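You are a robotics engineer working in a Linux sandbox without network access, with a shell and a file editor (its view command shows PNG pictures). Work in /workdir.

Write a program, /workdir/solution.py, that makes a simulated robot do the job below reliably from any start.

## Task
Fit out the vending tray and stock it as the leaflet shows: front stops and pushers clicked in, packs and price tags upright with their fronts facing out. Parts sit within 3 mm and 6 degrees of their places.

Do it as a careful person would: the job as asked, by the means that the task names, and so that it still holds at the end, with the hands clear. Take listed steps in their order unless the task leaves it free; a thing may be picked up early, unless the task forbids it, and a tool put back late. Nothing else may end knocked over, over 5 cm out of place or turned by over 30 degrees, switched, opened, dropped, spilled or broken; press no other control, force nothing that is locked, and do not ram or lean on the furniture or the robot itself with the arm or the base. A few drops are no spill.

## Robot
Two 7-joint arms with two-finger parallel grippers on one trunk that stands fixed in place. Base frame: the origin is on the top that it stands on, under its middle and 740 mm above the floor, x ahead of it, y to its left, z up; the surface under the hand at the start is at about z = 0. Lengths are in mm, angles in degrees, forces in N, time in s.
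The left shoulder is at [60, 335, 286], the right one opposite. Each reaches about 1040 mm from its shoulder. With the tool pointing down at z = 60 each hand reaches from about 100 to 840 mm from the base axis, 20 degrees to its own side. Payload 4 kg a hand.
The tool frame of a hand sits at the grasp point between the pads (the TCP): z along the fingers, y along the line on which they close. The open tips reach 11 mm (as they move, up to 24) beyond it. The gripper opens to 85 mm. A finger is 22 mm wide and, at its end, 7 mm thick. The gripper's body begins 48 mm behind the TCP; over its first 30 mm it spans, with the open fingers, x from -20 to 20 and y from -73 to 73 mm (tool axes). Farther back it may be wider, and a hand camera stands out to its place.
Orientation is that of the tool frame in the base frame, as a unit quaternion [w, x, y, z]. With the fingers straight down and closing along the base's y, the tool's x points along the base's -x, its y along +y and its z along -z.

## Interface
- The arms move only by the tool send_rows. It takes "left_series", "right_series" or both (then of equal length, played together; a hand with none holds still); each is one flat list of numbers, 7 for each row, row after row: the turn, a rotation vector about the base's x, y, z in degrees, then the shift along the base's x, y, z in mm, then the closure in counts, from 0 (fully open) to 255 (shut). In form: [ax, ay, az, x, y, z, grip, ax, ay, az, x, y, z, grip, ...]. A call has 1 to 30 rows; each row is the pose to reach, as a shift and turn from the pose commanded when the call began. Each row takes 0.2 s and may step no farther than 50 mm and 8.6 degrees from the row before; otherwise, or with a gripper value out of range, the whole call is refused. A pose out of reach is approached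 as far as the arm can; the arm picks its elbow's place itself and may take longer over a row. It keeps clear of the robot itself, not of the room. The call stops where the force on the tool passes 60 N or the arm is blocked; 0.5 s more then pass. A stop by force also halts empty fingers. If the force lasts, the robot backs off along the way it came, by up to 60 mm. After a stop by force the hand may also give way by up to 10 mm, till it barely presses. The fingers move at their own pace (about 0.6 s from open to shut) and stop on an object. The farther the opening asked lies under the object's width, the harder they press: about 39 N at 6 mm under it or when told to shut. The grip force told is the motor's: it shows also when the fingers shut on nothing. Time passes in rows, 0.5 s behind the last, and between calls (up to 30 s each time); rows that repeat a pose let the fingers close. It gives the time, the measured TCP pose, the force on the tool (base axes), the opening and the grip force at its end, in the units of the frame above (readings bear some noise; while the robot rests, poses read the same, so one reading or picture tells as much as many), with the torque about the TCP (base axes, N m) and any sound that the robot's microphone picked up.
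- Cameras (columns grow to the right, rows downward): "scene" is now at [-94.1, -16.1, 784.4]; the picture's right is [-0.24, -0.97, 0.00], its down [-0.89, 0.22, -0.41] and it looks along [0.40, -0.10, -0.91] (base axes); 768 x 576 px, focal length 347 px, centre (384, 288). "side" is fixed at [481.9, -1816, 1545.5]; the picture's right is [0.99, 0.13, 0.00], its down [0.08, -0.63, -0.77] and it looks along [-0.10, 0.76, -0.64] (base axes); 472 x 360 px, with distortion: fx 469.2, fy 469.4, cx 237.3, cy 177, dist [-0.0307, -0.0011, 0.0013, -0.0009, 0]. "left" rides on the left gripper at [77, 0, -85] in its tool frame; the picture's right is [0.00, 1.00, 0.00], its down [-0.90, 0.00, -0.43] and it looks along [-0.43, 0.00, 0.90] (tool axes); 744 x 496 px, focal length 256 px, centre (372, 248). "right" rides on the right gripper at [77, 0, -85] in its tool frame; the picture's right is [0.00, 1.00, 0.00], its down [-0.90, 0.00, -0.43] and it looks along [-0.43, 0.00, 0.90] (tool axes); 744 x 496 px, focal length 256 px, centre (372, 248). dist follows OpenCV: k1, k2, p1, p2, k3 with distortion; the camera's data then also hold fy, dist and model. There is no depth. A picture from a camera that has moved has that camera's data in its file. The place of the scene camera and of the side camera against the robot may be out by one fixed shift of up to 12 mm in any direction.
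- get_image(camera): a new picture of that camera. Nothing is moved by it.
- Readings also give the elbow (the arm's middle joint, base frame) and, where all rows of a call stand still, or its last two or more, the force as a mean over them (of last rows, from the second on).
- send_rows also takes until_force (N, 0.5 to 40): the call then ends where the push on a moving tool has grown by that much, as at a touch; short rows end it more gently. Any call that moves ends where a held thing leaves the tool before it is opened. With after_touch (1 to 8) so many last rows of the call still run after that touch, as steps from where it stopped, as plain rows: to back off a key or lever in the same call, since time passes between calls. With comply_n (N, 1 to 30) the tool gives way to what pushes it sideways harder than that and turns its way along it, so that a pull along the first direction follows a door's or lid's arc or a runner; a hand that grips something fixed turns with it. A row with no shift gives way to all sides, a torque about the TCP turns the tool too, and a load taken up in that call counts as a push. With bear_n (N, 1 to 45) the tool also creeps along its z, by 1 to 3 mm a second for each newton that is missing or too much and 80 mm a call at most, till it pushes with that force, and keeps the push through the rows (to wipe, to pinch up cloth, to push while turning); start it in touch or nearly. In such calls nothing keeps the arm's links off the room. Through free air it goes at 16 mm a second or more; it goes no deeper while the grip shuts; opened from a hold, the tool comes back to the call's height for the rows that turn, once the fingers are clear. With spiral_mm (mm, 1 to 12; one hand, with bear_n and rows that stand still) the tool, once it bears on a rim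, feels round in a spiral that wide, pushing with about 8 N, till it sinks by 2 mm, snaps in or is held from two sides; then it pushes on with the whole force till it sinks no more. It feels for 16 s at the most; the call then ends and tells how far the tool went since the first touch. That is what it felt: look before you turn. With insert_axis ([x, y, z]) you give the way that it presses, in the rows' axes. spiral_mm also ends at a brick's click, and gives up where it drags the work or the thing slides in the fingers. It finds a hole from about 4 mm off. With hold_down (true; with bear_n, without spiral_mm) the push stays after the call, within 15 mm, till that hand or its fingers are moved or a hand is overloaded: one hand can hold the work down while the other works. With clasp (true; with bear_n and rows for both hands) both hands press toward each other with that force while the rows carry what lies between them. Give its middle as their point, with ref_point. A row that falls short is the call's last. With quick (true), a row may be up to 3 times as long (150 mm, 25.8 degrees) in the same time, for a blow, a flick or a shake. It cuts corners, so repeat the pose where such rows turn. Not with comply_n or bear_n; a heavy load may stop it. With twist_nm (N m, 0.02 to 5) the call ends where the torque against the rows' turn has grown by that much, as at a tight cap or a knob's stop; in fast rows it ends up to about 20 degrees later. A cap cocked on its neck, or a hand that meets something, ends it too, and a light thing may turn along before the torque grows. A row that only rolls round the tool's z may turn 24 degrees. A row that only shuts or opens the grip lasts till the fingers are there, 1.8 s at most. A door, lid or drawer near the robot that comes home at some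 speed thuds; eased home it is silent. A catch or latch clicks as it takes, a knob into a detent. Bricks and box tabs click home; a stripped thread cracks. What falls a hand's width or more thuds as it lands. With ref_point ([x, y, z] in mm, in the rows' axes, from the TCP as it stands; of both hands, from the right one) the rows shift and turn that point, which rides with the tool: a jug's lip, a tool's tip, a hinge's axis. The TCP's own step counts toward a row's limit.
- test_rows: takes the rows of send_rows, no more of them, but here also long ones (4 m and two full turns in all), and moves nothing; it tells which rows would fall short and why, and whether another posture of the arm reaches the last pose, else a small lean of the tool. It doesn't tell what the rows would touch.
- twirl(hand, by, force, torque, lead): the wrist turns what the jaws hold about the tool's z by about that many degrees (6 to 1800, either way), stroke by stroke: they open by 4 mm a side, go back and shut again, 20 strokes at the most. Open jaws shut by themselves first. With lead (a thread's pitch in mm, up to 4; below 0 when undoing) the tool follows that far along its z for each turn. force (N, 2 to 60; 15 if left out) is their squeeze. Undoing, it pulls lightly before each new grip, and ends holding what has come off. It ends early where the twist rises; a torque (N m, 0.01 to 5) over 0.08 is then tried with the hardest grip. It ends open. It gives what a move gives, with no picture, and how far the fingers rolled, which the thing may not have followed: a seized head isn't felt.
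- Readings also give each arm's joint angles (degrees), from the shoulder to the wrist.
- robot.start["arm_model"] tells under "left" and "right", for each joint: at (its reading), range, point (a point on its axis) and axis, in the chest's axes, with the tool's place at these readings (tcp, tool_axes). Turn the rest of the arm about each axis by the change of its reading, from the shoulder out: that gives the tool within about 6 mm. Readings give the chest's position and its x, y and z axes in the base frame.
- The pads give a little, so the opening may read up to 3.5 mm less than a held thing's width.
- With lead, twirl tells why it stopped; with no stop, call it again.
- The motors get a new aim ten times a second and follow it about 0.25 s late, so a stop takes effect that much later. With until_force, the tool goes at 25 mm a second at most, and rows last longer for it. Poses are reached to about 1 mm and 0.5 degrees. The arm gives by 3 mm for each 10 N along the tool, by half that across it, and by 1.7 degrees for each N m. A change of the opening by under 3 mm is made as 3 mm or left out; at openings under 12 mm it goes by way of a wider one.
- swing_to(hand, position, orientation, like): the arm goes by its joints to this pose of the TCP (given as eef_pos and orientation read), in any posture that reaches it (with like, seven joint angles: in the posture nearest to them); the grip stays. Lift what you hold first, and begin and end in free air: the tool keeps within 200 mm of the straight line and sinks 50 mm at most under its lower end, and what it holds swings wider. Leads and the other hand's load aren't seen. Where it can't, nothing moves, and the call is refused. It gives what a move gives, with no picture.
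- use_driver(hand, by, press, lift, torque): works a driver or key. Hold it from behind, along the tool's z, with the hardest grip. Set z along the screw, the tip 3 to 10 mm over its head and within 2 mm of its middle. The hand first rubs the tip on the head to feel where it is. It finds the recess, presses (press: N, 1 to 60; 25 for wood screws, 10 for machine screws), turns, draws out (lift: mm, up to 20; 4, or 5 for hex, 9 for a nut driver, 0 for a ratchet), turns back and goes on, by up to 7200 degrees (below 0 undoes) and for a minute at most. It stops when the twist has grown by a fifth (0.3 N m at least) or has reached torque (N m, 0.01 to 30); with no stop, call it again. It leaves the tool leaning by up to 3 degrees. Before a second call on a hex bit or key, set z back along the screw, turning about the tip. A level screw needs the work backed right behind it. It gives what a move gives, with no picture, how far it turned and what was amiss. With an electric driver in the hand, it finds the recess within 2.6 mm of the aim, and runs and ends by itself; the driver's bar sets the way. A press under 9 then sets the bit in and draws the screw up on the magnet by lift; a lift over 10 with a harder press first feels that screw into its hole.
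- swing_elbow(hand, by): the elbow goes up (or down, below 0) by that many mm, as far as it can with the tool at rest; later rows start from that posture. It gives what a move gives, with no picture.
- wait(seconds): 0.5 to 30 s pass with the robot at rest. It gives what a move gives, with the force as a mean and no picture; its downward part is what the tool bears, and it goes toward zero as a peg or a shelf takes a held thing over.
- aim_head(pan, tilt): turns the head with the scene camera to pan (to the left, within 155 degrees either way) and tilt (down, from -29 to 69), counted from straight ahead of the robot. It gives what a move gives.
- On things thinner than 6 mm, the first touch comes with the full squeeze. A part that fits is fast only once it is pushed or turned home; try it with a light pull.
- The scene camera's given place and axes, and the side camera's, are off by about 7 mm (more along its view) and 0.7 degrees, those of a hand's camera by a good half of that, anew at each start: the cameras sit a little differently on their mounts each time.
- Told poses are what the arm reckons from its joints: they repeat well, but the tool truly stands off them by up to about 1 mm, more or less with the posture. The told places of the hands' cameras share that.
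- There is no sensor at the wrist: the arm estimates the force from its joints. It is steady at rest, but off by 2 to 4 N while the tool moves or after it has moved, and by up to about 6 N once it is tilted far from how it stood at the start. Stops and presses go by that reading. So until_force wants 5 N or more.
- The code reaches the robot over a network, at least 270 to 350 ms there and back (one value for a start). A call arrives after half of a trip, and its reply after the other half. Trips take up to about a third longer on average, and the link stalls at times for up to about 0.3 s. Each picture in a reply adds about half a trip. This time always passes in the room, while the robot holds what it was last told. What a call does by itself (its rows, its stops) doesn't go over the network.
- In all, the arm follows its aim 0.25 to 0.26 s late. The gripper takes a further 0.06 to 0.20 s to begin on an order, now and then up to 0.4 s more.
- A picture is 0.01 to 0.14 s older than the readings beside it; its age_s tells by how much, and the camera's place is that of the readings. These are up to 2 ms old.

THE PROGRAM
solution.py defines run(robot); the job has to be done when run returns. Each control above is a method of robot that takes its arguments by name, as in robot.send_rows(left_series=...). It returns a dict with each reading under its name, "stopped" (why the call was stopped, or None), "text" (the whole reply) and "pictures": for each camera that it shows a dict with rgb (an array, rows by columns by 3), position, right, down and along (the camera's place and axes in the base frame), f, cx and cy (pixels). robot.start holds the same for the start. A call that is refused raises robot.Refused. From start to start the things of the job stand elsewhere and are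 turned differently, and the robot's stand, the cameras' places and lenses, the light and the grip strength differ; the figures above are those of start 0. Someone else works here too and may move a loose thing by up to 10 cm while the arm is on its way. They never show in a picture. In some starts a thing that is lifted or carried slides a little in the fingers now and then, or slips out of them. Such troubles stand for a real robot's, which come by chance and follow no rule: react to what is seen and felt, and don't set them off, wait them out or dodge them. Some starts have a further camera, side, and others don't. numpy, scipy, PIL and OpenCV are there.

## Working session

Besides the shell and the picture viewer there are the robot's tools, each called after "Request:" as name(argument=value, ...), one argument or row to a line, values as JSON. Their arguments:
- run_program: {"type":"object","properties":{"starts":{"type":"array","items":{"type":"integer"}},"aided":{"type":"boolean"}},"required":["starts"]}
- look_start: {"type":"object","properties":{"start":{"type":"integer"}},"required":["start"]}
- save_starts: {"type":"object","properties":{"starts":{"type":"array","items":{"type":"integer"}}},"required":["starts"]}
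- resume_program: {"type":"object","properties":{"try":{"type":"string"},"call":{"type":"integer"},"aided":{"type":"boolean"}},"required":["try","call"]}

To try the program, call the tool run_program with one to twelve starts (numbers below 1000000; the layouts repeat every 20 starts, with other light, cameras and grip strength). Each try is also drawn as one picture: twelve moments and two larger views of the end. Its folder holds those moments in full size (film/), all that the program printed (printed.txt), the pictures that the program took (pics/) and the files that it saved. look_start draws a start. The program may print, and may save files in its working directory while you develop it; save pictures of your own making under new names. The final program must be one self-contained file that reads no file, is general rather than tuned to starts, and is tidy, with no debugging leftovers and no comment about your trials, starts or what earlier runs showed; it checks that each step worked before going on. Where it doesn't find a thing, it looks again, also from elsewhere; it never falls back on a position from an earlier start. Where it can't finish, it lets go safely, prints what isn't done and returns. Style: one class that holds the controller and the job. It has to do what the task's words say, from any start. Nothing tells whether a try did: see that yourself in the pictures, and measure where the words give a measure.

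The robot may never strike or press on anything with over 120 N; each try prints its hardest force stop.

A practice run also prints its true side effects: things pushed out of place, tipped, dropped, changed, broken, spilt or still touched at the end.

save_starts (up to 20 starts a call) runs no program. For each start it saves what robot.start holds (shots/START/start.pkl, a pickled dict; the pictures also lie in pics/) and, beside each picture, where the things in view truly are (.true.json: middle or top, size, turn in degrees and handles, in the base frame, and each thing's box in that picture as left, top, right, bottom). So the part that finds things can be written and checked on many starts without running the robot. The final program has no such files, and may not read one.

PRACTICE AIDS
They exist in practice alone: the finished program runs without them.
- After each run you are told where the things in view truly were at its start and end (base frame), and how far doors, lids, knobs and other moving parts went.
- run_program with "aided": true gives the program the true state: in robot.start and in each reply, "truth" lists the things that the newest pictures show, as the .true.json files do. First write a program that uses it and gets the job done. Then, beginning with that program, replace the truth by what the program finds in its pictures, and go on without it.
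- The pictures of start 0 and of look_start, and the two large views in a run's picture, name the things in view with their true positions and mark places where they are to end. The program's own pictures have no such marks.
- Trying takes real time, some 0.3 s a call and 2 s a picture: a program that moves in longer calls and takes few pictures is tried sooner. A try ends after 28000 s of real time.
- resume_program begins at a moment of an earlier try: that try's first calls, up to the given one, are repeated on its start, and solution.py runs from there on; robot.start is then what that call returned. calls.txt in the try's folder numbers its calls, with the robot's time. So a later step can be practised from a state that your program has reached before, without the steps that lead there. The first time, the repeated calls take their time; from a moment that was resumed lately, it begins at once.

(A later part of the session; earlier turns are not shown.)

Request:
run_program(
  starts=[20,2,23,4,25,26,28,30,33,34,37,32],
  aided=true,
)

```text
start 20: the program ran to its end; ended at 1263 s after 468 calls; force stops 0; side effects: none; picture: runs/013_start20/film.png
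truly, at the start (base frame, mm): lane divider middle [342.0, 252.0, 2.0], turned 88.0 degrees; lane divider middle [348.0, 177.0, 24.0], turned -90.0 degrees; lane divider middle [348.0, 143.0, 24.0], turned -90.0 degrees; lane divider middle [360.0, 73.0, 6.0], turned 128.0 degrees; price tag middle [413.0, -175.0, 20.0], turned -90.0 degrees; small battery pack middle [164.0, -353.0, 37.0], turned -111.0 degrees; small battery pack middle [138.0, -277.0, 37.0], turned -56.0 degrees; price tag middle [413.0, -25.0, 20.0], turned -90.0 degrees; wall charger pack middle [435.0, -387.0, 53.0], turned -58.0 degrees; price tag middle [413.0, -100.0, 20.0], turned -90.0 degrees; data cable pack middle [424.0, -280.0, 37.0], turned -96.0 degrees; data cable pack middle [310.0, -362.0, 37.0], turned -131.0 degrees; front stop middle [162.0, 125.0, 3.0], turned 72.0 degrees; lane pusher middle [278.0, 308.0, 25.0], turned -86.0 degrees; front stop middle [207.0, 211.0, 15.0], turned -65.0 degrees; lane pusher middle [395.0, 295.0, 25.0], turned -119.0 degrees
truly, at the end (base frame, mm): lane divider middle [277.0, -1.0, 32.0], turned 90.0 degrees; lane divider middle [278.0, -141.0, 32.0], turned 90.0 degrees; lane divider middle [278.0, -200.0, 32.0], turned 90.0 degrees; lane divider middle [278.0, -60.0, 32.0], turned -90.0 degrees; price tag middle [185.0, -31.0, 28.0], turned -90.0 degrees; small battery pack middle [236.0, -31.0, 49.0], turned -90.0 degrees; small battery pack middle [263.0, -30.0, 49.0], turned -90.0 degrees; price tag middle [185.0, -100.0, 28.0], turned -90.0 degrees; wall charger pack middle [250.0, -101.0, 65.0], turned -90.0 degrees; price tag middle [185.0, -171.0, 28.0], turned -90.0 degrees; data cable pack middle [263.0, -170.0, 49.0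], turned -90.0 degrees; data cable pack middle [238.0, -170.0, 49.0], turned -90.0 degrees; front stop middle [214.0, -170.0, 27.0], turned -90.0 degrees; front stop middle [213.0, -30.0, 27.0], turned -89.0 degrees; front stop middle [213.0, -100.0, 27.0], turned -90.0 degrees; purple sweet jar middle [68.0, 880.0, 31.0], turned 24.0 degrees
white divider at x -8, y 100: the right hand fell short of its pose
white divider at x -8, y 100: the right hand fell short of its pose
white divider at x -8, y 100: the right hand fell short of its pose
white divider at x -8, y 100: the right hand fell short of its pose
purple small pack at x -49, y 70: the left hand fell short of its pose
The tray is fitted out and stocked.
cpu 169 clock 1262.7

start 2: the program ran to its end; ended at 1038 s after 458 calls; force stops 0; side effects: none; picture: runs/013_start2/film.png
truly, at the start (base frame, mm): lane divider middle [398.0, 211.0, 24.0], turned -90.0 degrees; lane divider middle [398.0, 177.0, 24.0], turned -90.0 degrees; lane divider middle [398.0, 143.0, 24.0], turned -90.0 degrees; lane divider middle [412.0, 69.0, 5.0], turned -90.0 degrees; price tag middle [463.0, -175.0, 20.0], turned -90.0 degrees; small battery pack middle [156.0, -217.0, 37.0], turned -53.0 degrees; small battery pack middle [197.0, -388.0, 37.0], turned -52.0 degrees; price tag middle [463.0, -25.0, 20.0], turned -90.0 degrees; wall charger pack middle [403.0, -480.0, 53.0], turned -79.0 degrees; price tag middle [463.0, -100.0, 20.0], turned -90.0 degrees; data cable pack middle [471.0, -294.0, 37.0], turned -149.0 degrees; data cable pack middle [390.0, -391.0, 37.0], turned 126.0 degrees; front stop middle [165.0, -2.0, 3.0], turned 11.0 degrees; lane pusher middle [344.0, 324.0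, 25.0], turned -115.0 degrees; front stop middle [159.0, 74.0, 15.0], turned -78.0 degrees; lane pusher middle [500.0, 252.0, 25.0], turned -108.0 degrees
truly, at the end (base frame, mm): lane divider middle [327.0, -200.0, 32.0], turned 90.0 degrees; lane divider middle [327.0, -60.0, 32.0], turned -90.0 degrees; lane divider middle [327.0, -140.0, 32.0], turned 90.0 degrees; lane divider middle [327.0, 0.0, 32.0], turned -90.0 degrees; price tag middle [235.0, -30.0, 28.0], turned -90.0 degrees; small battery pack middle [313.0, -29.0, 49.0], turned -90.0 degrees; small battery pack middle [285.0, -30.0, 49.0], turned -90.0 degrees; price tag middle [235.0, -100.0, 28.0], turned -90.0 degrees; wall charger pack middle [300.0, -100.0, 65.0], turned -90.0 degrees; price tag middle [235.0, -171.0, 28.0], turned -90.0 degrees; data cable pack middle [314.0, -169.0, 49.0], turned -90.0 degrees; data cable pack middle [286.0, -170.0, 49.0], turned -90.0 degrees; front stop middle [263.0, -170.0, 27.0], turned -90.0 degrees; lane pusher middle [341.0, -100.0, 37.0], turned -90.0 degrees; front stop middle [263.0, -100.0, 27.0], turned -90.0 degrees; lane pusher middle [341.0, -30.0, 37.0], turned -90.0 degrees
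purple small pack at x -49, y 70: the small pack left the hand
purple small pack at x -49, y 70: the small pack left the hand
The tray is fitted out and stocked.
cpu 156 clock 1038.2

start 23: the program ran to its end; ended at 1220 s after 509 calls; force stops 0; side effects: none; picture: runs/013_start23/film.png
truly, at the start (base frame, mm): lane divider middle [330.0, 193.0, 20.0], turned -87.0 degrees; lane divider middle [348.0, 127.0, 24.0], turned -90.0 degrees; lane divider middle [346.0, 22.0, 20.0], turned -91.0 degrees; lane divider middle [348.0, 59.0, 24.0], turned -90.0 degrees; price tag middle [413.0, -225.0, 20.0], turned -90.0 degrees; small battery pack middle [198.0, -377.0, 37.0], turned 170.0 degrees; small battery pack middle [143.0, -384.0, 37.0], turned -90.0 degrees; price tag middle [413.0, -75.0, 20.0], turned -90.0 degrees; wall charger pack middle [443.0, -496.0, 53.0], turned -80.0 degrees; price tag middle [413.0, -150.0, 20.0], turned -90.0 degrees; data cable pack middle [322.0, -377.0, 37.0], turned -110.0 degrees; data cable pack middle [226.0, -464.0, 37.0], turned -113.0 degrees; front stop middle [135.0, 31.0, 15.0], turned -85.0 degrees; lane pusher middle [290.0, 275.0, 25.0], turned -95.0 degrees; front stop middle [212.0, 98.0, 3.0], turned -1.0 degrees; lane pusher middle [380.0, 286.0, 25.0], turned -74.0 degrees
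truly, at the end (base frame, mm): lane divider middle [277.0, -50.0, 32.0], turned -90.0 degrees; lane divider middle [277.0, -250.0, 32.0], turned -90.0 degrees; lane divider middle [278.0, -190.0, 32.0], turned 90.0 degrees; lane divider middle [278.0, -110.0, 32.0], turned -90.0 degrees; price tag middle [185.0, -80.0, 28.0], turned -90.0 degrees; small battery pack middle [266.0, -80.0, 49.0], turned -90.0 degrees; small battery pack middle [237.0, -80.0, 49.0], turned -90.0 degrees; price tag middle [185.0, -149.0, 28.0], turned -90.0 degrees; wall charger pack middle [250.0, -150.0, 65.0], turned -90.0 degrees; price tag middle [185.0, -220.0, 28.0], turned -90.0 degrees; data cable pack middle [264.0, -219.0, 49.0], turned -90.0 degrees; data cable pack middle [235.0, -220.0, 49.0], turned -90.0 degrees; front stop middle [214.0, -220.0, 27.0], turned -90.0 degrees; front stop middle [214.0, -80.0, 27.0], turned -90.0 degrees; front stop middle [214.0, -150.0, 27.0], turned -90.0 degrees; lane pusher middle [291.0, -220.0, 37.0], turned -90.0 degrees
blue front stop at x -72, y 70: the front stop left the hand
orange pusher at x 6, y 0: the pusher does not go into its place
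orange pusher at x 6, y -70: the pusher left the hand
purple small pack at x -49, y 70: the small pack does not go into its place
The tray is fitted out and stocked.
cpu 170 clock 1219.5

start 4: the program ran to its end; ended at 1242 s after 503 calls; force stops 0; side effects: none; picture: runs/013_start4/film.png
truly, at the start (base frame, mm): lane divider middle [357.0, 346.0, 20.0], turned -95.0 degrees; lane divider middle [342.0, 277.0, 24.0], turned -90.0 degrees; lane divider middle [348.0, 243.0, 24.0], turned -90.0 degrees; lane divider middle [348.0, 209.0, 24.0], turned -90.0 degrees; price tag middle [413.0, -75.0, 20.0], turned -90.0 degrees; small battery pack middle [162.0, -224.0, 37.0], turned -94.0 degrees; small battery pack middle [237.0, -289.0, 37.0], turned -79.0 degrees; price tag middle [413.0, 75.0, 20.0], turned -90.0 degrees; wall charger pack middle [332.0, -396.0, 53.0], turned -78.0 degrees; price tag middle [413.0, 0.0, 20.0], turned -90.0 degrees; data cable pack middle [404.0, -190.0, 37.0], turned -77.0 degrees; data cable pack middle [411.0, -273.0, 37.0], turned -126.0 degrees; front stop middle [208.0, 211.0, 3.0], turned -87.0 degrees; lane pusher middle [296.0, 432.0, 25.0], turned -103.0 degrees; front stop middle [177.0, 332.0, 3.0], turned -121.0 degrees; lane pusher middle [512.0, 299.0, 25.0], turned -105.0 degrees
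truly, at the end (base frame, mm): lane divider middle [277.0, 100.0, 32.0], turned -90.0 degrees; lane divider middle [277.0, 40.0, 32.0], turned 90.0 degrees; lane divider middle [277.0, -40.0, 32.0], turned -90.0 degrees; lane divider middle [277.0, -100.0, 32.0], turned -90.0 degrees; price tag middle [184.0, 70.0, 28.0], turned -90.0 degrees; small battery pack middle [263.0, 71.0, 49.0], turned -90.0 degrees; small battery pack middle [235.0, 71.0, 49.0], turned -90.0 degrees; price tag middle [184.0, 0.0, 28.0], turned -90.0 degrees; wall charger pack middle [249.0, 0.0, 65.0], turned -90.0 degrees; price tag middle [184.0, -69.0, 28.0], turned -90.0 degrees; data cable pack middle [263.0, -69.0, 49.0], turned -90.0 degrees; data cable pack middle [237.0, -69.0, 49.0], turned -90.0 degrees; front stop middle [213.0, 0.0, 27.0], turned -90.0 degrees; front stop middle [213.0, -70.0, 27.0], turned -90.0 degrees; front stop middle [213.0, 70.0, 27.0], turned -90.0 degrees
blue front stop at x -72, y 70: the right hand fell short of its pose
orange pusher at x 6, y -70: the pusher left the hand
orange pusher at x 6, y -70: the pusher left the hand
red large pack at x -36, y 0: the large pack is off by 4.1 mm and 0.3 degrees
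red large pack at x -36, y 0: the large pack left the hand
The tray is fitted out and stocked.
cpu 183 clock 1242.0

start 25: the program ran to its end; ended at 934 s after 389 calls; force stops 0; side effects: none; picture: runs/013_start25/film.png
truly, at the start (base frame, mm): lane divider middle [422.0, 299.0, 20.0], turned -88.0 degrees; lane divider middle [398.0, 227.0, 24.0], turned -90.0 degrees; lane divider middle [398.0, 193.0, 24.0], turned -90.0 degrees; lane divider middle [384.0, 127.0, 20.0], turned -93.0 degrees; price tag middle [463.0, -125.0, 20.0], turned -90.0 degrees; small battery pack middle [150.0, -241.0, 37.0], turned 155.0 degrees; small battery pack middle [241.0, -318.0, 37.0], turned -27.0 degrees; price tag middle [463.0, 25.0, 20.0], turned -90.0 degrees; wall charger pack middle [434.0, -444.0, 53.0], turned -112.0 degrees; price tag middle [463.0, -50.0, 20.0], turned -90.0 degrees; data cable pack middle [302.0, -294.0, 37.0], turned 99.0 degrees; data cable pack middle [424.0, -342.0, 37.0], turned -108.0 degrees; front stop middle [120.0, 105.0, 3.0], turned -173.0 degrees; lane pusher middle [369.0, 377.0, 25.0], turned -104.0 degrees; front stop middle [192.0, 205.0, 15.0], turned -121.0 degrees; lane pusher middle [455.0, 352.0, 25.0], turned -105.0 degrees
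truly, at the end (base frame, mm): lane divider middle [327.0, 50.0, 32.0], turned -90.0 degrees; lane divider middle [327.0, -10.0, 32.0], turned -90.0 degrees; lane divider middle [327.0, -90.0, 32.0], turned -90.0 degrees; lane divider middle [327.0, -150.0, 32.0], turned 90.0 degrees; price tag middle [235.0, 19.0, 28.0], turned -90.0 degrees; small battery pack middle [286.0, 20.0, 49.0], turned -90.0 degrees; small battery pack middle [313.0, 20.0, 49.0], turned -90.0 degrees; price tag middle [235.0, -50.0, 28.0], turned -90.0 degrees; wall charger pack middle [300.0, -50.0, 65.0], turned -90.0 degrees; price tag middle [235.0, -121.0, 28.0], turned -90.0 degrees; data cable pack middle [315.0, -120.0, 49.0], turned -90.0 degrees; data cable pack middle [287.0, -120.0, 49.0], turned -90.0 degrees; front stop middle [264.0, -120.0, 27.0], turned -90.0 degrees; lane pusher middle [341.0, -50.0, 37.0], turned -90.0 degrees; front stop middle [263.0, 20.0, 27.0], turned -90.0 degrees; lane pusher middle [341.0, 20.0, 37.0], turned -89.0 degrees
The tray is fitted out and stocked.
cpu 149 clock 933.5

start 26: the program ran to its end; ended at 1165 s after 472 calls; force stops 0; side effects: none; picture: runs/013_start26/film.png
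truly, at the start (base frame, mm): lane divider middle [429.0, 298.0, 20.0], turned -91.0 degrees; lane divider middle [398.0, 227.0, 24.0], turned -90.0 degrees; lane divider middle [398.0, 193.0, 24.0], turned -90.0 degrees; lane divider middle [398.0, 159.0, 24.0], turned -90.0 degrees; price tag middle [463.0, -125.0, 20.0], turned -90.0 degrees; small battery pack middle [146.0, -172.0, 37.0], turned -108.0 degrees; small battery pack middle [254.0, -281.0, 37.0], turned -94.0 degrees; price tag middle [463.0, 25.0, 20.0], turned -90.0 degrees; wall charger pack middle [432.0, -344.0, 53.0], turned -107.0 degrees; price tag middle [463.0, -50.0, 20.0], turned -90.0 degrees; data cable pack middle [428.0, -248.0, 37.0], turned -58.0 degrees; data cable pack middle [298.0, -370.0, 37.0], turned -84.0 degrees; front stop middle [237.0, 144.0, 3.0], turned -156.0 degrees; lane pusher middle [236.0, 317.0, 25.0], turned -82.0 degrees; front stop middle [219.0, 249.0, 15.0], turned -82.0 degrees; lane pusher middle [421.0, 376.0, 25.0], turned -66.0 degrees
truly, at the end (base frame, mm): lane divider middle [328.0, 50.0, 32.0], turned 90.0 degrees; lane divider middle [327.0, -10.0, 32.0], turned -90.0 degrees; lane divider middle [327.0, -90.0, 32.0], turned 90.0 degrees; lane divider middle [328.0, -150.0, 32.0], turned 90.0 degrees; price tag middle [235.0, 20.0, 28.0], turned -90.0 degrees; small battery pack middle [314.0, 21.0, 49.0], turned -90.0 degrees; small battery pack middle [286.0, 20.0, 49.0], turned -90.0 degrees; price tag middle [236.0, -50.0, 28.0], turned -90.0 degrees; wall charger pack middle [300.0, -50.0, 65.0], turned -90.0 degrees; price tag middle [235.0, -120.0, 28.0], turned -90.0 degrees; data cable pack middle [286.0, -119.0, 49.0],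 turned -90.0 degrees; data cable pack middle [315.0, -119.0, 49.0], turned -90.0 degrees; front stop middle [264.0, -49.0, 27.0], turned -90.0 degrees; lane pusher middle [341.0, -50.0, 37.0], turned -90.0 degrees; front stop middle [264.0, 21.0, 27.0], turned -90.0 degrees; lane pusher middle [341.0, 20.0, 37.0], turned -90.0 degrees
white divider at x -8, y -40: the divider left the hand
white divider at x -8, y -40: the divider left the hand
orange pusher at x 6, y 0: the right hand fell short of its pose
orange pusher at x 6, y 0: the right hand fell short of its pose
orange pusher at x 6, y 0: the right hand fell short of its pose
orange pusher at x 6, y 0: the right hand fell short of its pose
teal small pack at x -22, y -70: the small pack left the hand
The tray is fitted out and stocked.
cpu 193 clock 1164.9

start 28: the program ran to its end; ended at 1805 s after 794 calls; force stops 0; side effects: none; picture: runs/013_start28/film.png
truly, at the start (base frame, mm): lane divider middle [401.0, 402.0, 2.0], turned 87.0 degrees; lane divider middle [398.0, 327.0, 24.0], turned -90.0 degrees; lane divider middle [398.0, 293.0, 24.0], turned -90.0 degrees; lane divider middle [398.0, 259.0, 24.0], turned -90.0 degrees; price tag middle [463.0, -25.0, 20.0], turned -90.0 degrees; small battery pack middle [202.0, -166.0, 37.0], turned -120.0 degrees; small battery pack middle [286.0, -185.0, 37.0], turned -90.0 degrees; price tag middle [463.0, 125.0, 20.0], turned -90.0 degrees; wall charger pack middle [424.0, -213.0, 53.0], turned -84.0 degrees; price tag middle [463.0, 50.0, 20.0], turned -90.0 degrees; data cable pack middle [335.0, -162.0, 37.0], turned -88.0 degrees; data cable pack middle [342.0, -257.0, 37.0], turned -106.0 degrees; front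 stop middle [208.0, 252.0, 15.0], turned -80.0 degrees; lane pusher middle [367.0, 462.0, 25.0], turned -87.0 degrees; front stop middle [154.0, 297.0, 15.0], turned -112.0 degrees; lane pusher middle [435.0, 445.0, 25.0], turned -86.0 degrees
truly, at the end (base frame, mm): lane divider middle [401.0, 402.0, 2.0], turned 87.0 degrees; lane divider middle [327.0, 90.0, 32.0], turned 90.0 degrees; lane divider middle [327.0, 10.0, 32.0], turned 90.0 degrees; lane divider middle [326.0, -50.0, 32.0], turned 90.0 degrees; price tag middle [463.0, -25.0, 20.0], turned -90.0 degrees; small battery pack middle [202.0, -166.0, 37.0], turned -120.0 degrees; small battery pack middle [286.0, -185.0, 37.0], turned -90.0 degrees; price tag middle [463.0, 125.0, 20.0], turned -90.0 degrees; wall charger pack middle [424.0, -213.0, 53.0], turned -84.0 degrees; price tag middle [463.0, 50.0, 20.0], turned -90.0 degrees; data cable pack middle [335.0, -162.0, 37.0], turned -88.0 degrees; data cable pack middle [342.0, -257.0, 37.0], turned -106.0 degrees; front stop middle [208.0, 252.0, 15.0], turned -80.0 degrees; lane pusher middle [360.0, 520.0, 13.0], turned -30.0 degrees; front stop middle [154.0, 297.0, 15.0], turned -112.0 degrees; lane pusher middle [480.0, 520.0, 25.0], turned -90.0 degrees
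white divider at x -8, y -100: the divider left the hand
white divider at x -8, y 100: the way cannot be cleared
white divider at x -8, y 100: the pusher left the hand
white divider at x -8, y 100: the pusher left the hand
white divider at x -8, y 100: the way cannot be cleared
white divider at x -8, y 100: the way cannot be cleared
white divider at x -8, y 100: the pusher left the hand
white divider at x -8, y 100: the way cannot be cleared
white divider at x -8, y 100: the way cannot be cleared
Not done: white divider at x -8, y 100; blue front stop at x -72, y 70; blue front stop at x -72, y 0; blue front stop at x -72, y -70; orange pusher at x 6, y 70; orange pusher at x 6, y 0; orange pusher at x 6, y -70; purple price tag at x -100, y 70; red price tag at x -100, y 0; teal price tag at x -100, y -70; purple small pack at x -22, y 70; purple small pack at x -49, y 70; teal small pack at x -22, y -70; teal small pack at x -49, y -70; red large pack at x -36, y 0
cpu 400 clock 1805.3

start 30: the program ran to its end; ended at 853 s after 356 calls; force stops 0; side effects: none; picture: runs/013_start30/film.png
truly, at the start (base frame, mm): lane divider middle [348.0, 261.0, 24.0], turned -90.0 degrees; lane divider middle [348.0, 227.0, 24.0], turned -90.0 degrees; lane divider middle [348.0, 193.0, 24.0], turned -90.0 degrees; lane divider middle [348.0, 159.0, 24.0], turned -90.0 degrees; price tag middle [413.0, -125.0, 20.0], turned -90.0 degrees; small battery pack middle [108.0, -128.0, 37.0], turned -66.0 degrees; small battery pack middle [173.0, -340.0, 37.0], turned -77.0 degrees; price tag middle [413.0, 25.0, 20.0], turned -90.0 degrees; wall charger pack middle [403.0, -391.0, 53.0], turned -102.0 degrees; price tag middle [413.0, -50.0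, 20.0], turned -90.0 degrees; data cable pack middle [276.0, -254.0, 37.0], turned -91.0 degrees; data cable pack middle [386.0, -309.0, 37.0], turned -68.0 degrees; front stop middle [251.0, 121.0, 4.0], turned -39.0 degrees; lane pusher middle [429.0, 345.0, 25.0], turned -79.0 degrees; front stop middle [178.0, 277.0, 15.0], turned -60.0 degrees; lane pusher middle [498.0, 270.0, 25.0], turned -96.0 degrees
truly, at the end (base frame, mm): lane divider middle [277.0, 50.0, 32.0], turned -90.0 degrees; lane divider middle [277.0, -10.0, 32.0], turned -90.0 degrees; lane divider middle [278.0, -90.0, 32.0], turned 90.0 degrees; lane divider middle [278.0, -150.0, 32.0], turned -90.0 degrees; price tag middle [185.0, 19.0, 28.0], turned -90.0 degrees; small battery pack middle [108.0, -128.0, 37.0], turned -66.0 degrees; small battery pack middle [173.0, -340.0, 37.0], turned -77.0 degrees; price tag middle [185.0, -50.0, 28.0], turned -90.0 degrees; wall charger pack middle [403.0, -391.0, 53.0], turned -102.0 degrees; price tag middle [185.0, -119.0, 28.0], turned -90.0 degrees; data cable pack middle [276.0, -254.0, 37.0], turned -91.0 degrees; data cable pack middle [386.0, -309.0, 37.0], turned -68.0 degrees; front stop middle [214.0, -120.0, 27.0], turned -90.0 degrees; lane pusher middle [291.0, -50.0, 37.0], turned -90.0 degrees; front stop middle [214.0, 20.0, 27.0], turned -89.0 degrees; lane pusher middle [291.0, 20.0, 37.0], turned -90.0 degrees
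white divider at x -8, y 40: the divider left the hand
blue front stop at x -72, y 70: the right hand fell short of its pose
purple small pack at x -22, y 70: the left hand fell short of its pose
purple small pack at x -22, y 70: no clear way for the left hand
purple small pack at x -22, y 70: the left hand fell short of its pose
purple small pack at x -22, y 70: the left hand fell short of its pose
purple small pack at x -22, y 70: the left hand fell short of its pose
purple small pack at x -22, y 70: the left hand fell short of its pose
purple small pack at x -22, y 70: the left hand fell short of its pose
purple small pack at x -22, y 70: the left hand fell short of its pose
Withdrawing: the left hand fell short of its pose
Withdrawing: the left hand fell short of its pose
Withdrawing: the left hand fell short of its pose
Withdrawing: the left hand fell short of its pose
Not done: purple small pack at x -22, y 70; purple small pack at x -49, y 70; teal small pack at x -22, y -70; teal small pack at x -49, y -70; red large pack at x -36, y 0
cpu 165 clock 852.4

start 33: the program ran to its end; ended at 1163 s after 502 calls; force stops 0; side effects: none; picture: runs/013_start33/film.png
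truly, at the start (base frame, mm): lane divider middle [405.0, 285.0, 20.0], turned -87.0 degrees; lane divider middle [412.0, 261.0, 24.0], turned -90.0 degrees; lane divider middle [398.0, 193.0, 24.0], turned -90.0 degrees; lane divider middle [403.0, 130.0, 20.0], turned -91.0 degrees; price tag middle [463.0, -125.0, 20.0], turned -90.0 degrees; small battery pack middle [215.0, -260.0, 37.0], turned -110.0 degrees; small battery pack middle [248.0, -370.0, 37.0], turned -101.0 degrees; price tag middle [463.0, 25.0, 20.0], turned -90.0 degrees; wall charger pack middle [437.0, -358.0, 53.0], turned -106.0 degrees; price tag middle [463.0, -50.0, 20.0], turned -90.0 degrees; data cable pack middle [438.0, -260.0, 37.0], turned -88.0 degrees; data cable pack middle [312.0, -279.0, 37.0], turned -1.0 degrees; front stop middle [186.0, 102.0, 15.0], turned -93.0 degrees; lane pusher middle [336.0, 337.0, 25.0], turned -86.0 degrees; front stop middle [271.0, 218.0, 15.0], turned -79.0 degrees; lane pusher middle [385.0, 374.0, 25.0], turned -72.0 degrees
truly, at the end (base frame, mm): lane divider middle [328.0, 50.0, 32.0], turned -90.0 degrees; lane divider middle [327.0, -11.0, 32.0], turned -90.0 degrees; lane divider middle [328.0, -90.0, 32.0], turned -90.0 degrees; lane divider middle [328.0, -150.0, 32.0], turned 90.0 degrees; price tag middle [236.0, 20.0, 28.0], turned -90.0 degrees; small battery pack middle [313.0, 20.0, 49.0], turned -90.0 degrees; small battery pack middle [285.0, 20.0, 49.0], turned -90.0 degrees; price tag middle [236.0, -51.0, 28.0], turned -90.0 degrees; wall charger pack middle [300.0, -50.0, 65.0], turned -90.0 degrees; price tag middle [235.0, -120.0, 28.0], turned -90.0 degrees; data cable pack middle [286.0, -120.0, 49.0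], turned -90.0 degrees; data cable pack middle [314.0, -120.0, 49.0], turned -90.0 degrees; front stop middle [264.0, 20.0, 27.0], turned -90.0 degrees; lane pusher middle [341.0, -120.0, 37.0], turned -90.0 degrees; front stop middle [264.0, -120.0, 27.0], turned -90.0 degrees; lane pusher middle [341.0, 20.0, 37.0], turned -90.0 degrees
blue front stop at x -72, y 0: the front stop left the hand
orange pusher at x 6, y 0: the pusher left the hand
orange pusher at x 6, y 0: the fingers closed to 6.0 mm on a pusher 4 mm wide
orange pusher at x 6, y -70: the pusher does not click in
The tray is fitted out and stocked.
cpu 186 clock 1162.4

start 34: the program ran to its end; ended at 976 s after 422 calls; force stops 0; side effects: none; picture: runs/013_start34/film.png
truly, at the start (base frame, mm): lane divider middle [298.0, 261.0, 24.0], turned -90.0 degrees; lane divider middle [298.0, 227.0, 24.0], turned -90.0 degrees; lane divider middle [298.0, 193.0, 24.0], turned -90.0 degrees; lane divider middle [275.0, 121.0, 20.0], turned -99.0 degrees; price tag middle [363.0, -125.0, 20.0], turned -90.0 degrees; small battery pack middle [63.0, -194.0, 37.0], turned -112.0 degrees; small battery pack middle [178.0, -306.0, 37.0], turned -73.0 degrees; price tag middle [363.0, 25.0, 20.0], turned -90.0 degrees; wall charger pack middle [397.0, -452.0, 53.0], turned -30.0 degrees; price tag middle [363.0, -50.0, 20.0], turned -90.0 degrees; data cable pack middle [260.0, -273.0, 37.0], turned -171.0 degrees; data cable pack middle [280.0, -394.0, 37.0], turned -72.0 degrees; front stop middle [147.0, 157.0, 3.0], turned -155.0 degrees; lane pusher middle [282.0, 361.0, 25.0], turned -86.0 degrees; front stop middle [40.0, 136.0, 15.0], turned -109.0 degrees;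 lane pusher middle [409.0, 334.0, 25.0], turned -75.0 degrees
truly, at the end (base frame, mm): lane divider middle [228.0, 49.0, 32.0], turned -90.0 degrees; lane divider middle [227.0, -11.0, 32.0], turned -90.0 degrees; lane divider middle [227.0, -91.0, 32.0], turned -90.0 degrees; lane divider middle [227.0, -151.0, 32.0], turned 90.0 degrees; price tag middle [135.0, 20.0, 28.0], turned -90.0 degrees; small battery pack middle [186.0, 19.0, 49.0], turned -90.0 degrees; small battery pack middle [213.0, 20.0, 49.0], turned -90.0 degrees; price tag middle [135.0, -51.0, 28.0], turned -90.0 degrees; wall charger pack middle [201.0, -51.0, 65.0], turned -90.0 degrees; price tag middle [135.0, -120.0, 28.0], turned -90.0 degrees; data cable pack middle [212.0, -120.0, 49.0], turned -90.0 degrees; data cable pack middle [186.0, -120.0, 49.0], turned -90.0 degrees; front stop middle [163.0, -50.0, 27.0], turned -90.0 degrees; lane pusher middle [241.0, -51.0, 37.0], turned -90.0 degrees; front stop middle [163.0, 20.0, 27.0], turned -90.0 degrees; lane pusher middle [241.0, 19.0, 37.0], turned -90.0 degrees
The tray is fitted out and stocked.
cpu 152 clock 976.0

start 37: the program ran to its end; ended at 1203 s after 509 calls; force stops 0; side effects: none; picture: runs/013_start37/film.png
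truly, at the start (base frame, mm): lane divider middle [349.0, 333.0, 20.0], turned -90.0 degrees; lane divider middle [348.0, 277.0, 24.0], turned -90.0 degrees; lane divider middle [348.0, 243.0, 24.0], turned -90.0 degrees; lane divider middle [359.0, 168.0, 5.0], turned -90.0 degrees; price tag middle [413.0, -75.0, 20.0], turned -90.0 degrees; small battery pack middle [145.0, -199.0, 37.0], turned -85.0 degrees; small battery pack middle [142.0, -266.0, 37.0], turned -150.0 degrees; price tag middle [413.0, 75.0, 20.0], turned -90.0 degrees; wall charger pack middle [459.0, -379.0, 53.0], turned 31.0 degrees; price tag middle [413.0, 0.0, 20.0], turned -90.0 degrees; data cable pack middle [234.0, -212.0, 37.0], turned -74.0 degrees; data cable pack middle [306.0, -214.0, 37.0], turned -82.0 degrees; front stop middle [114.0, 84.0, 3.0], turned -81.0 degrees; lane pusher middle [325.0, 415.0, 25.0], turned -84.0 degrees; front stop middle [167.0, 211.0, 15.0], turned -87.0 degrees; lane pusher middle [461.0, 296.0, 25.0], turned -98.0 degrees
truly, at the end (base frame, mm): lane divider middle [277.0, 39.0, 32.0], turned 90.0 degrees; lane divider middle [277.0, -41.0, 32.0], turned -90.0 degrees; lane divider middle [277.0, -101.0, 32.0], turned -90.0 degrees; lane divider middle [277.0, 100.0, 32.0], turned -90.0 degrees; price tag middle [184.0, 69.0, 28.0], turned -90.0 degrees; small battery pack middle [264.0, 70.0, 49.0], turned -90.0 degrees; small battery pack middle [234.0, 69.0, 49.0], turned -90.0 degrees; price tag middle [185.0, -1.0, 28.0], turned -90.0 degrees; wall charger pack middle [251.0, 0.0, 65.0], turned -90.0 degrees; price tag middle [185.0, -71.0, 28.0], turned -90.0 degrees; data cable pack middle [236.0, -71.0, 49.0], turned -90.0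 degrees; data cable pack middle [263.0, -71.0, 49.0], turned -90.0 degrees; front stop middle [213.0, -1.0, 27.0], turned -90.0 degrees; lane pusher middle [291.0, 0.0, 37.0], turned -90.0 degrees; front stop middle [213.0, 69.0, 27.0], turned -90.0 degrees; lane pusher middle [291.0, 70.0, 37.0], turned -90.0 degrees
blue front stop at x -72, y -70: the front stop does not go into its place
orange pusher at x 6, y -70: no clear way for the left hand
orange pusher at x 6, y -70: no clear way for the left hand
purple small pack at x -49, y 70: no clear way for the left hand
purple small pack at x -49, y 70: the small pack left the hand
purple small pack at x -49, y 70: the small pack is off by 2.5 mm and 0.4 degrees
The tray is fitted out and stocked.
cpu 185 clock 1202.5

start 32: the program ran to its end; ended at 1107 s after 552 calls; force stops 0; side effects: none; picture: runs/013_start32/film.png
truly, at the start (base frame, mm): lane divider middle [297.0, 287.0, 20.0], turned -94.0 degrees; lane divider middle [298.0, 227.0, 24.0], turned -90.0 degrees; lane divider middle [298.0, 193.0, 24.0], turned -90.0 degrees; lane divider middle [338.0, 122.0, 20.0], turned -91.0 degrees; price tag middle [363.0, -125.0, 20.0], turned -90.0 degrees; small battery pack middle [115.0, -251.0, 37.0], turned -112.0 degrees; small battery pack middle [303.0, -301.0, 37.0], turned -98.0 degrees; price tag middle [363.0, 25.0, 20.0], turned -90.0 degrees; wall charger pack middle [354.0, -427.0, 53.0], turned -102.0 degrees; price tag middle [363.0, -50.0, 20.0], turned -90.0 degrees; data cable pack middle [339.0, -227.0, 37.0], turned -149.0 degrees; data cable pack middle [161.0, -324.0, 37.0], turned -58.0 degrees; front stop middle [161.0, 164.0, 15.0], turned -104.0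 degrees; lane pusher middle [135.0, 239.0, 25.0], turned -74.0 degrees; front stop middle [183.0, 296.0, 15.0], turned -103.0 degrees; lane pusher middle [447.0, 251.0, 25.0], turned -102.0 degrees
truly, at the end (base frame, mm): lane divider middle [228.0, 50.0, 32.0], turned -90.0 degrees; lane divider middle [227.0, -10.0, 32.0], turned -90.0 degrees; lane divider middle [227.0, -90.0, 32.0], turned -90.0 degrees; lane divider middle [227.0, -150.0, 32.0], turned 90.0 degrees; price tag middle [135.0, 19.0, 28.0], turned -90.0 degrees; small battery pack middle [115.0, -251.0, 37.0], turned -112.0 degrees; small battery pack middle [215.0, 19.0, 49.0], turned -90.0 degrees; price tag middle [135.0, -51.0, 28.0], turned -90.0 degrees; wall charger pack middle [354.0, -427.0, 53.0], turned -102.0 degrees; price tag middle [135.0, -120.0, 28.0], turned -90.0 degrees; data cable pack middle [339.0, -227.0, 37.0], turned -149.0 degrees; data cable pack middle [161.0, -324.0, 37.0], turned -58.0 degrees; front stop middle [163.0, 20.0, 27.0], turned -90.0 degrees; lane pusher middle [241.0, -50.0, 37.0], turned -90.0 degrees; front stop middle [163.0, -50.0, 27.0], turned -90.0 degrees; front stop middle [163.0, -120.0, 27.0], turned -90.0 degrees
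purple small pack at x -49, y 70: the small pack does not stay in one place
purple small pack at x -49, y 70: the small pack does not stay in one place
purple small pack at x -49, y 70: the small pack does not stay in one place
purple small pack at x -49, y 70: the small pack does not stay in one place
purple small pack at x -49, y 70: the small pack does not stay in one place
purple small pack at x -49, y 70: the small pack does not stay in one place
purple small pack at x -49, y 70: the small pack does not stay in one place
purple small pack at x -49, y 70: the small pack does not stay in one place
Not done: purple small pack at x -49, y 70; teal small pack at x -22, y -70; teal small pack at x -49, y -70; red large pack at x -36, y 0
cpu 248 clock 1106.8
```

```bash
cd /workdir; ls; ls runs | tail -15; wc -l src/*.py
```

```text
__pycache__
ba.py
base.py
build.sh
cal.pkl
cf.py
dev.py
e1.py
e2.py
e3.py
e4.py
e5.py
ed.py
foot.py
found
gs.py
js.py
lg.sh
lst.py
mk.sh
mont.py
o1.py
o2.py
o3.py
o4.py
o5.py
pics
r5.py
runs
rv.py
shots
solution.py
src
src_ctx3
src_ctx5
start0
sv.py
t1.py
t10.py
t2.py
t3.py
t4.py
t5.py
t6.py
t7.py
t8.py
t9.py
v1.py
x003l.npy
x004r.npy
012_start34
012_start37
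012_start4
013_start2
013_start20
013_start23
013_start25
013_start26
013_start28
013_start30
013_start32
013_start33
013_start34
013_start37
013_start4
  136 src/a_geom.py
  256 src/b_shapes.py
  205 src/c_vision.py
  371 src/d_parts.py
  217 src/e_plan.py
  710 src/f_job.py
 1895 total
```

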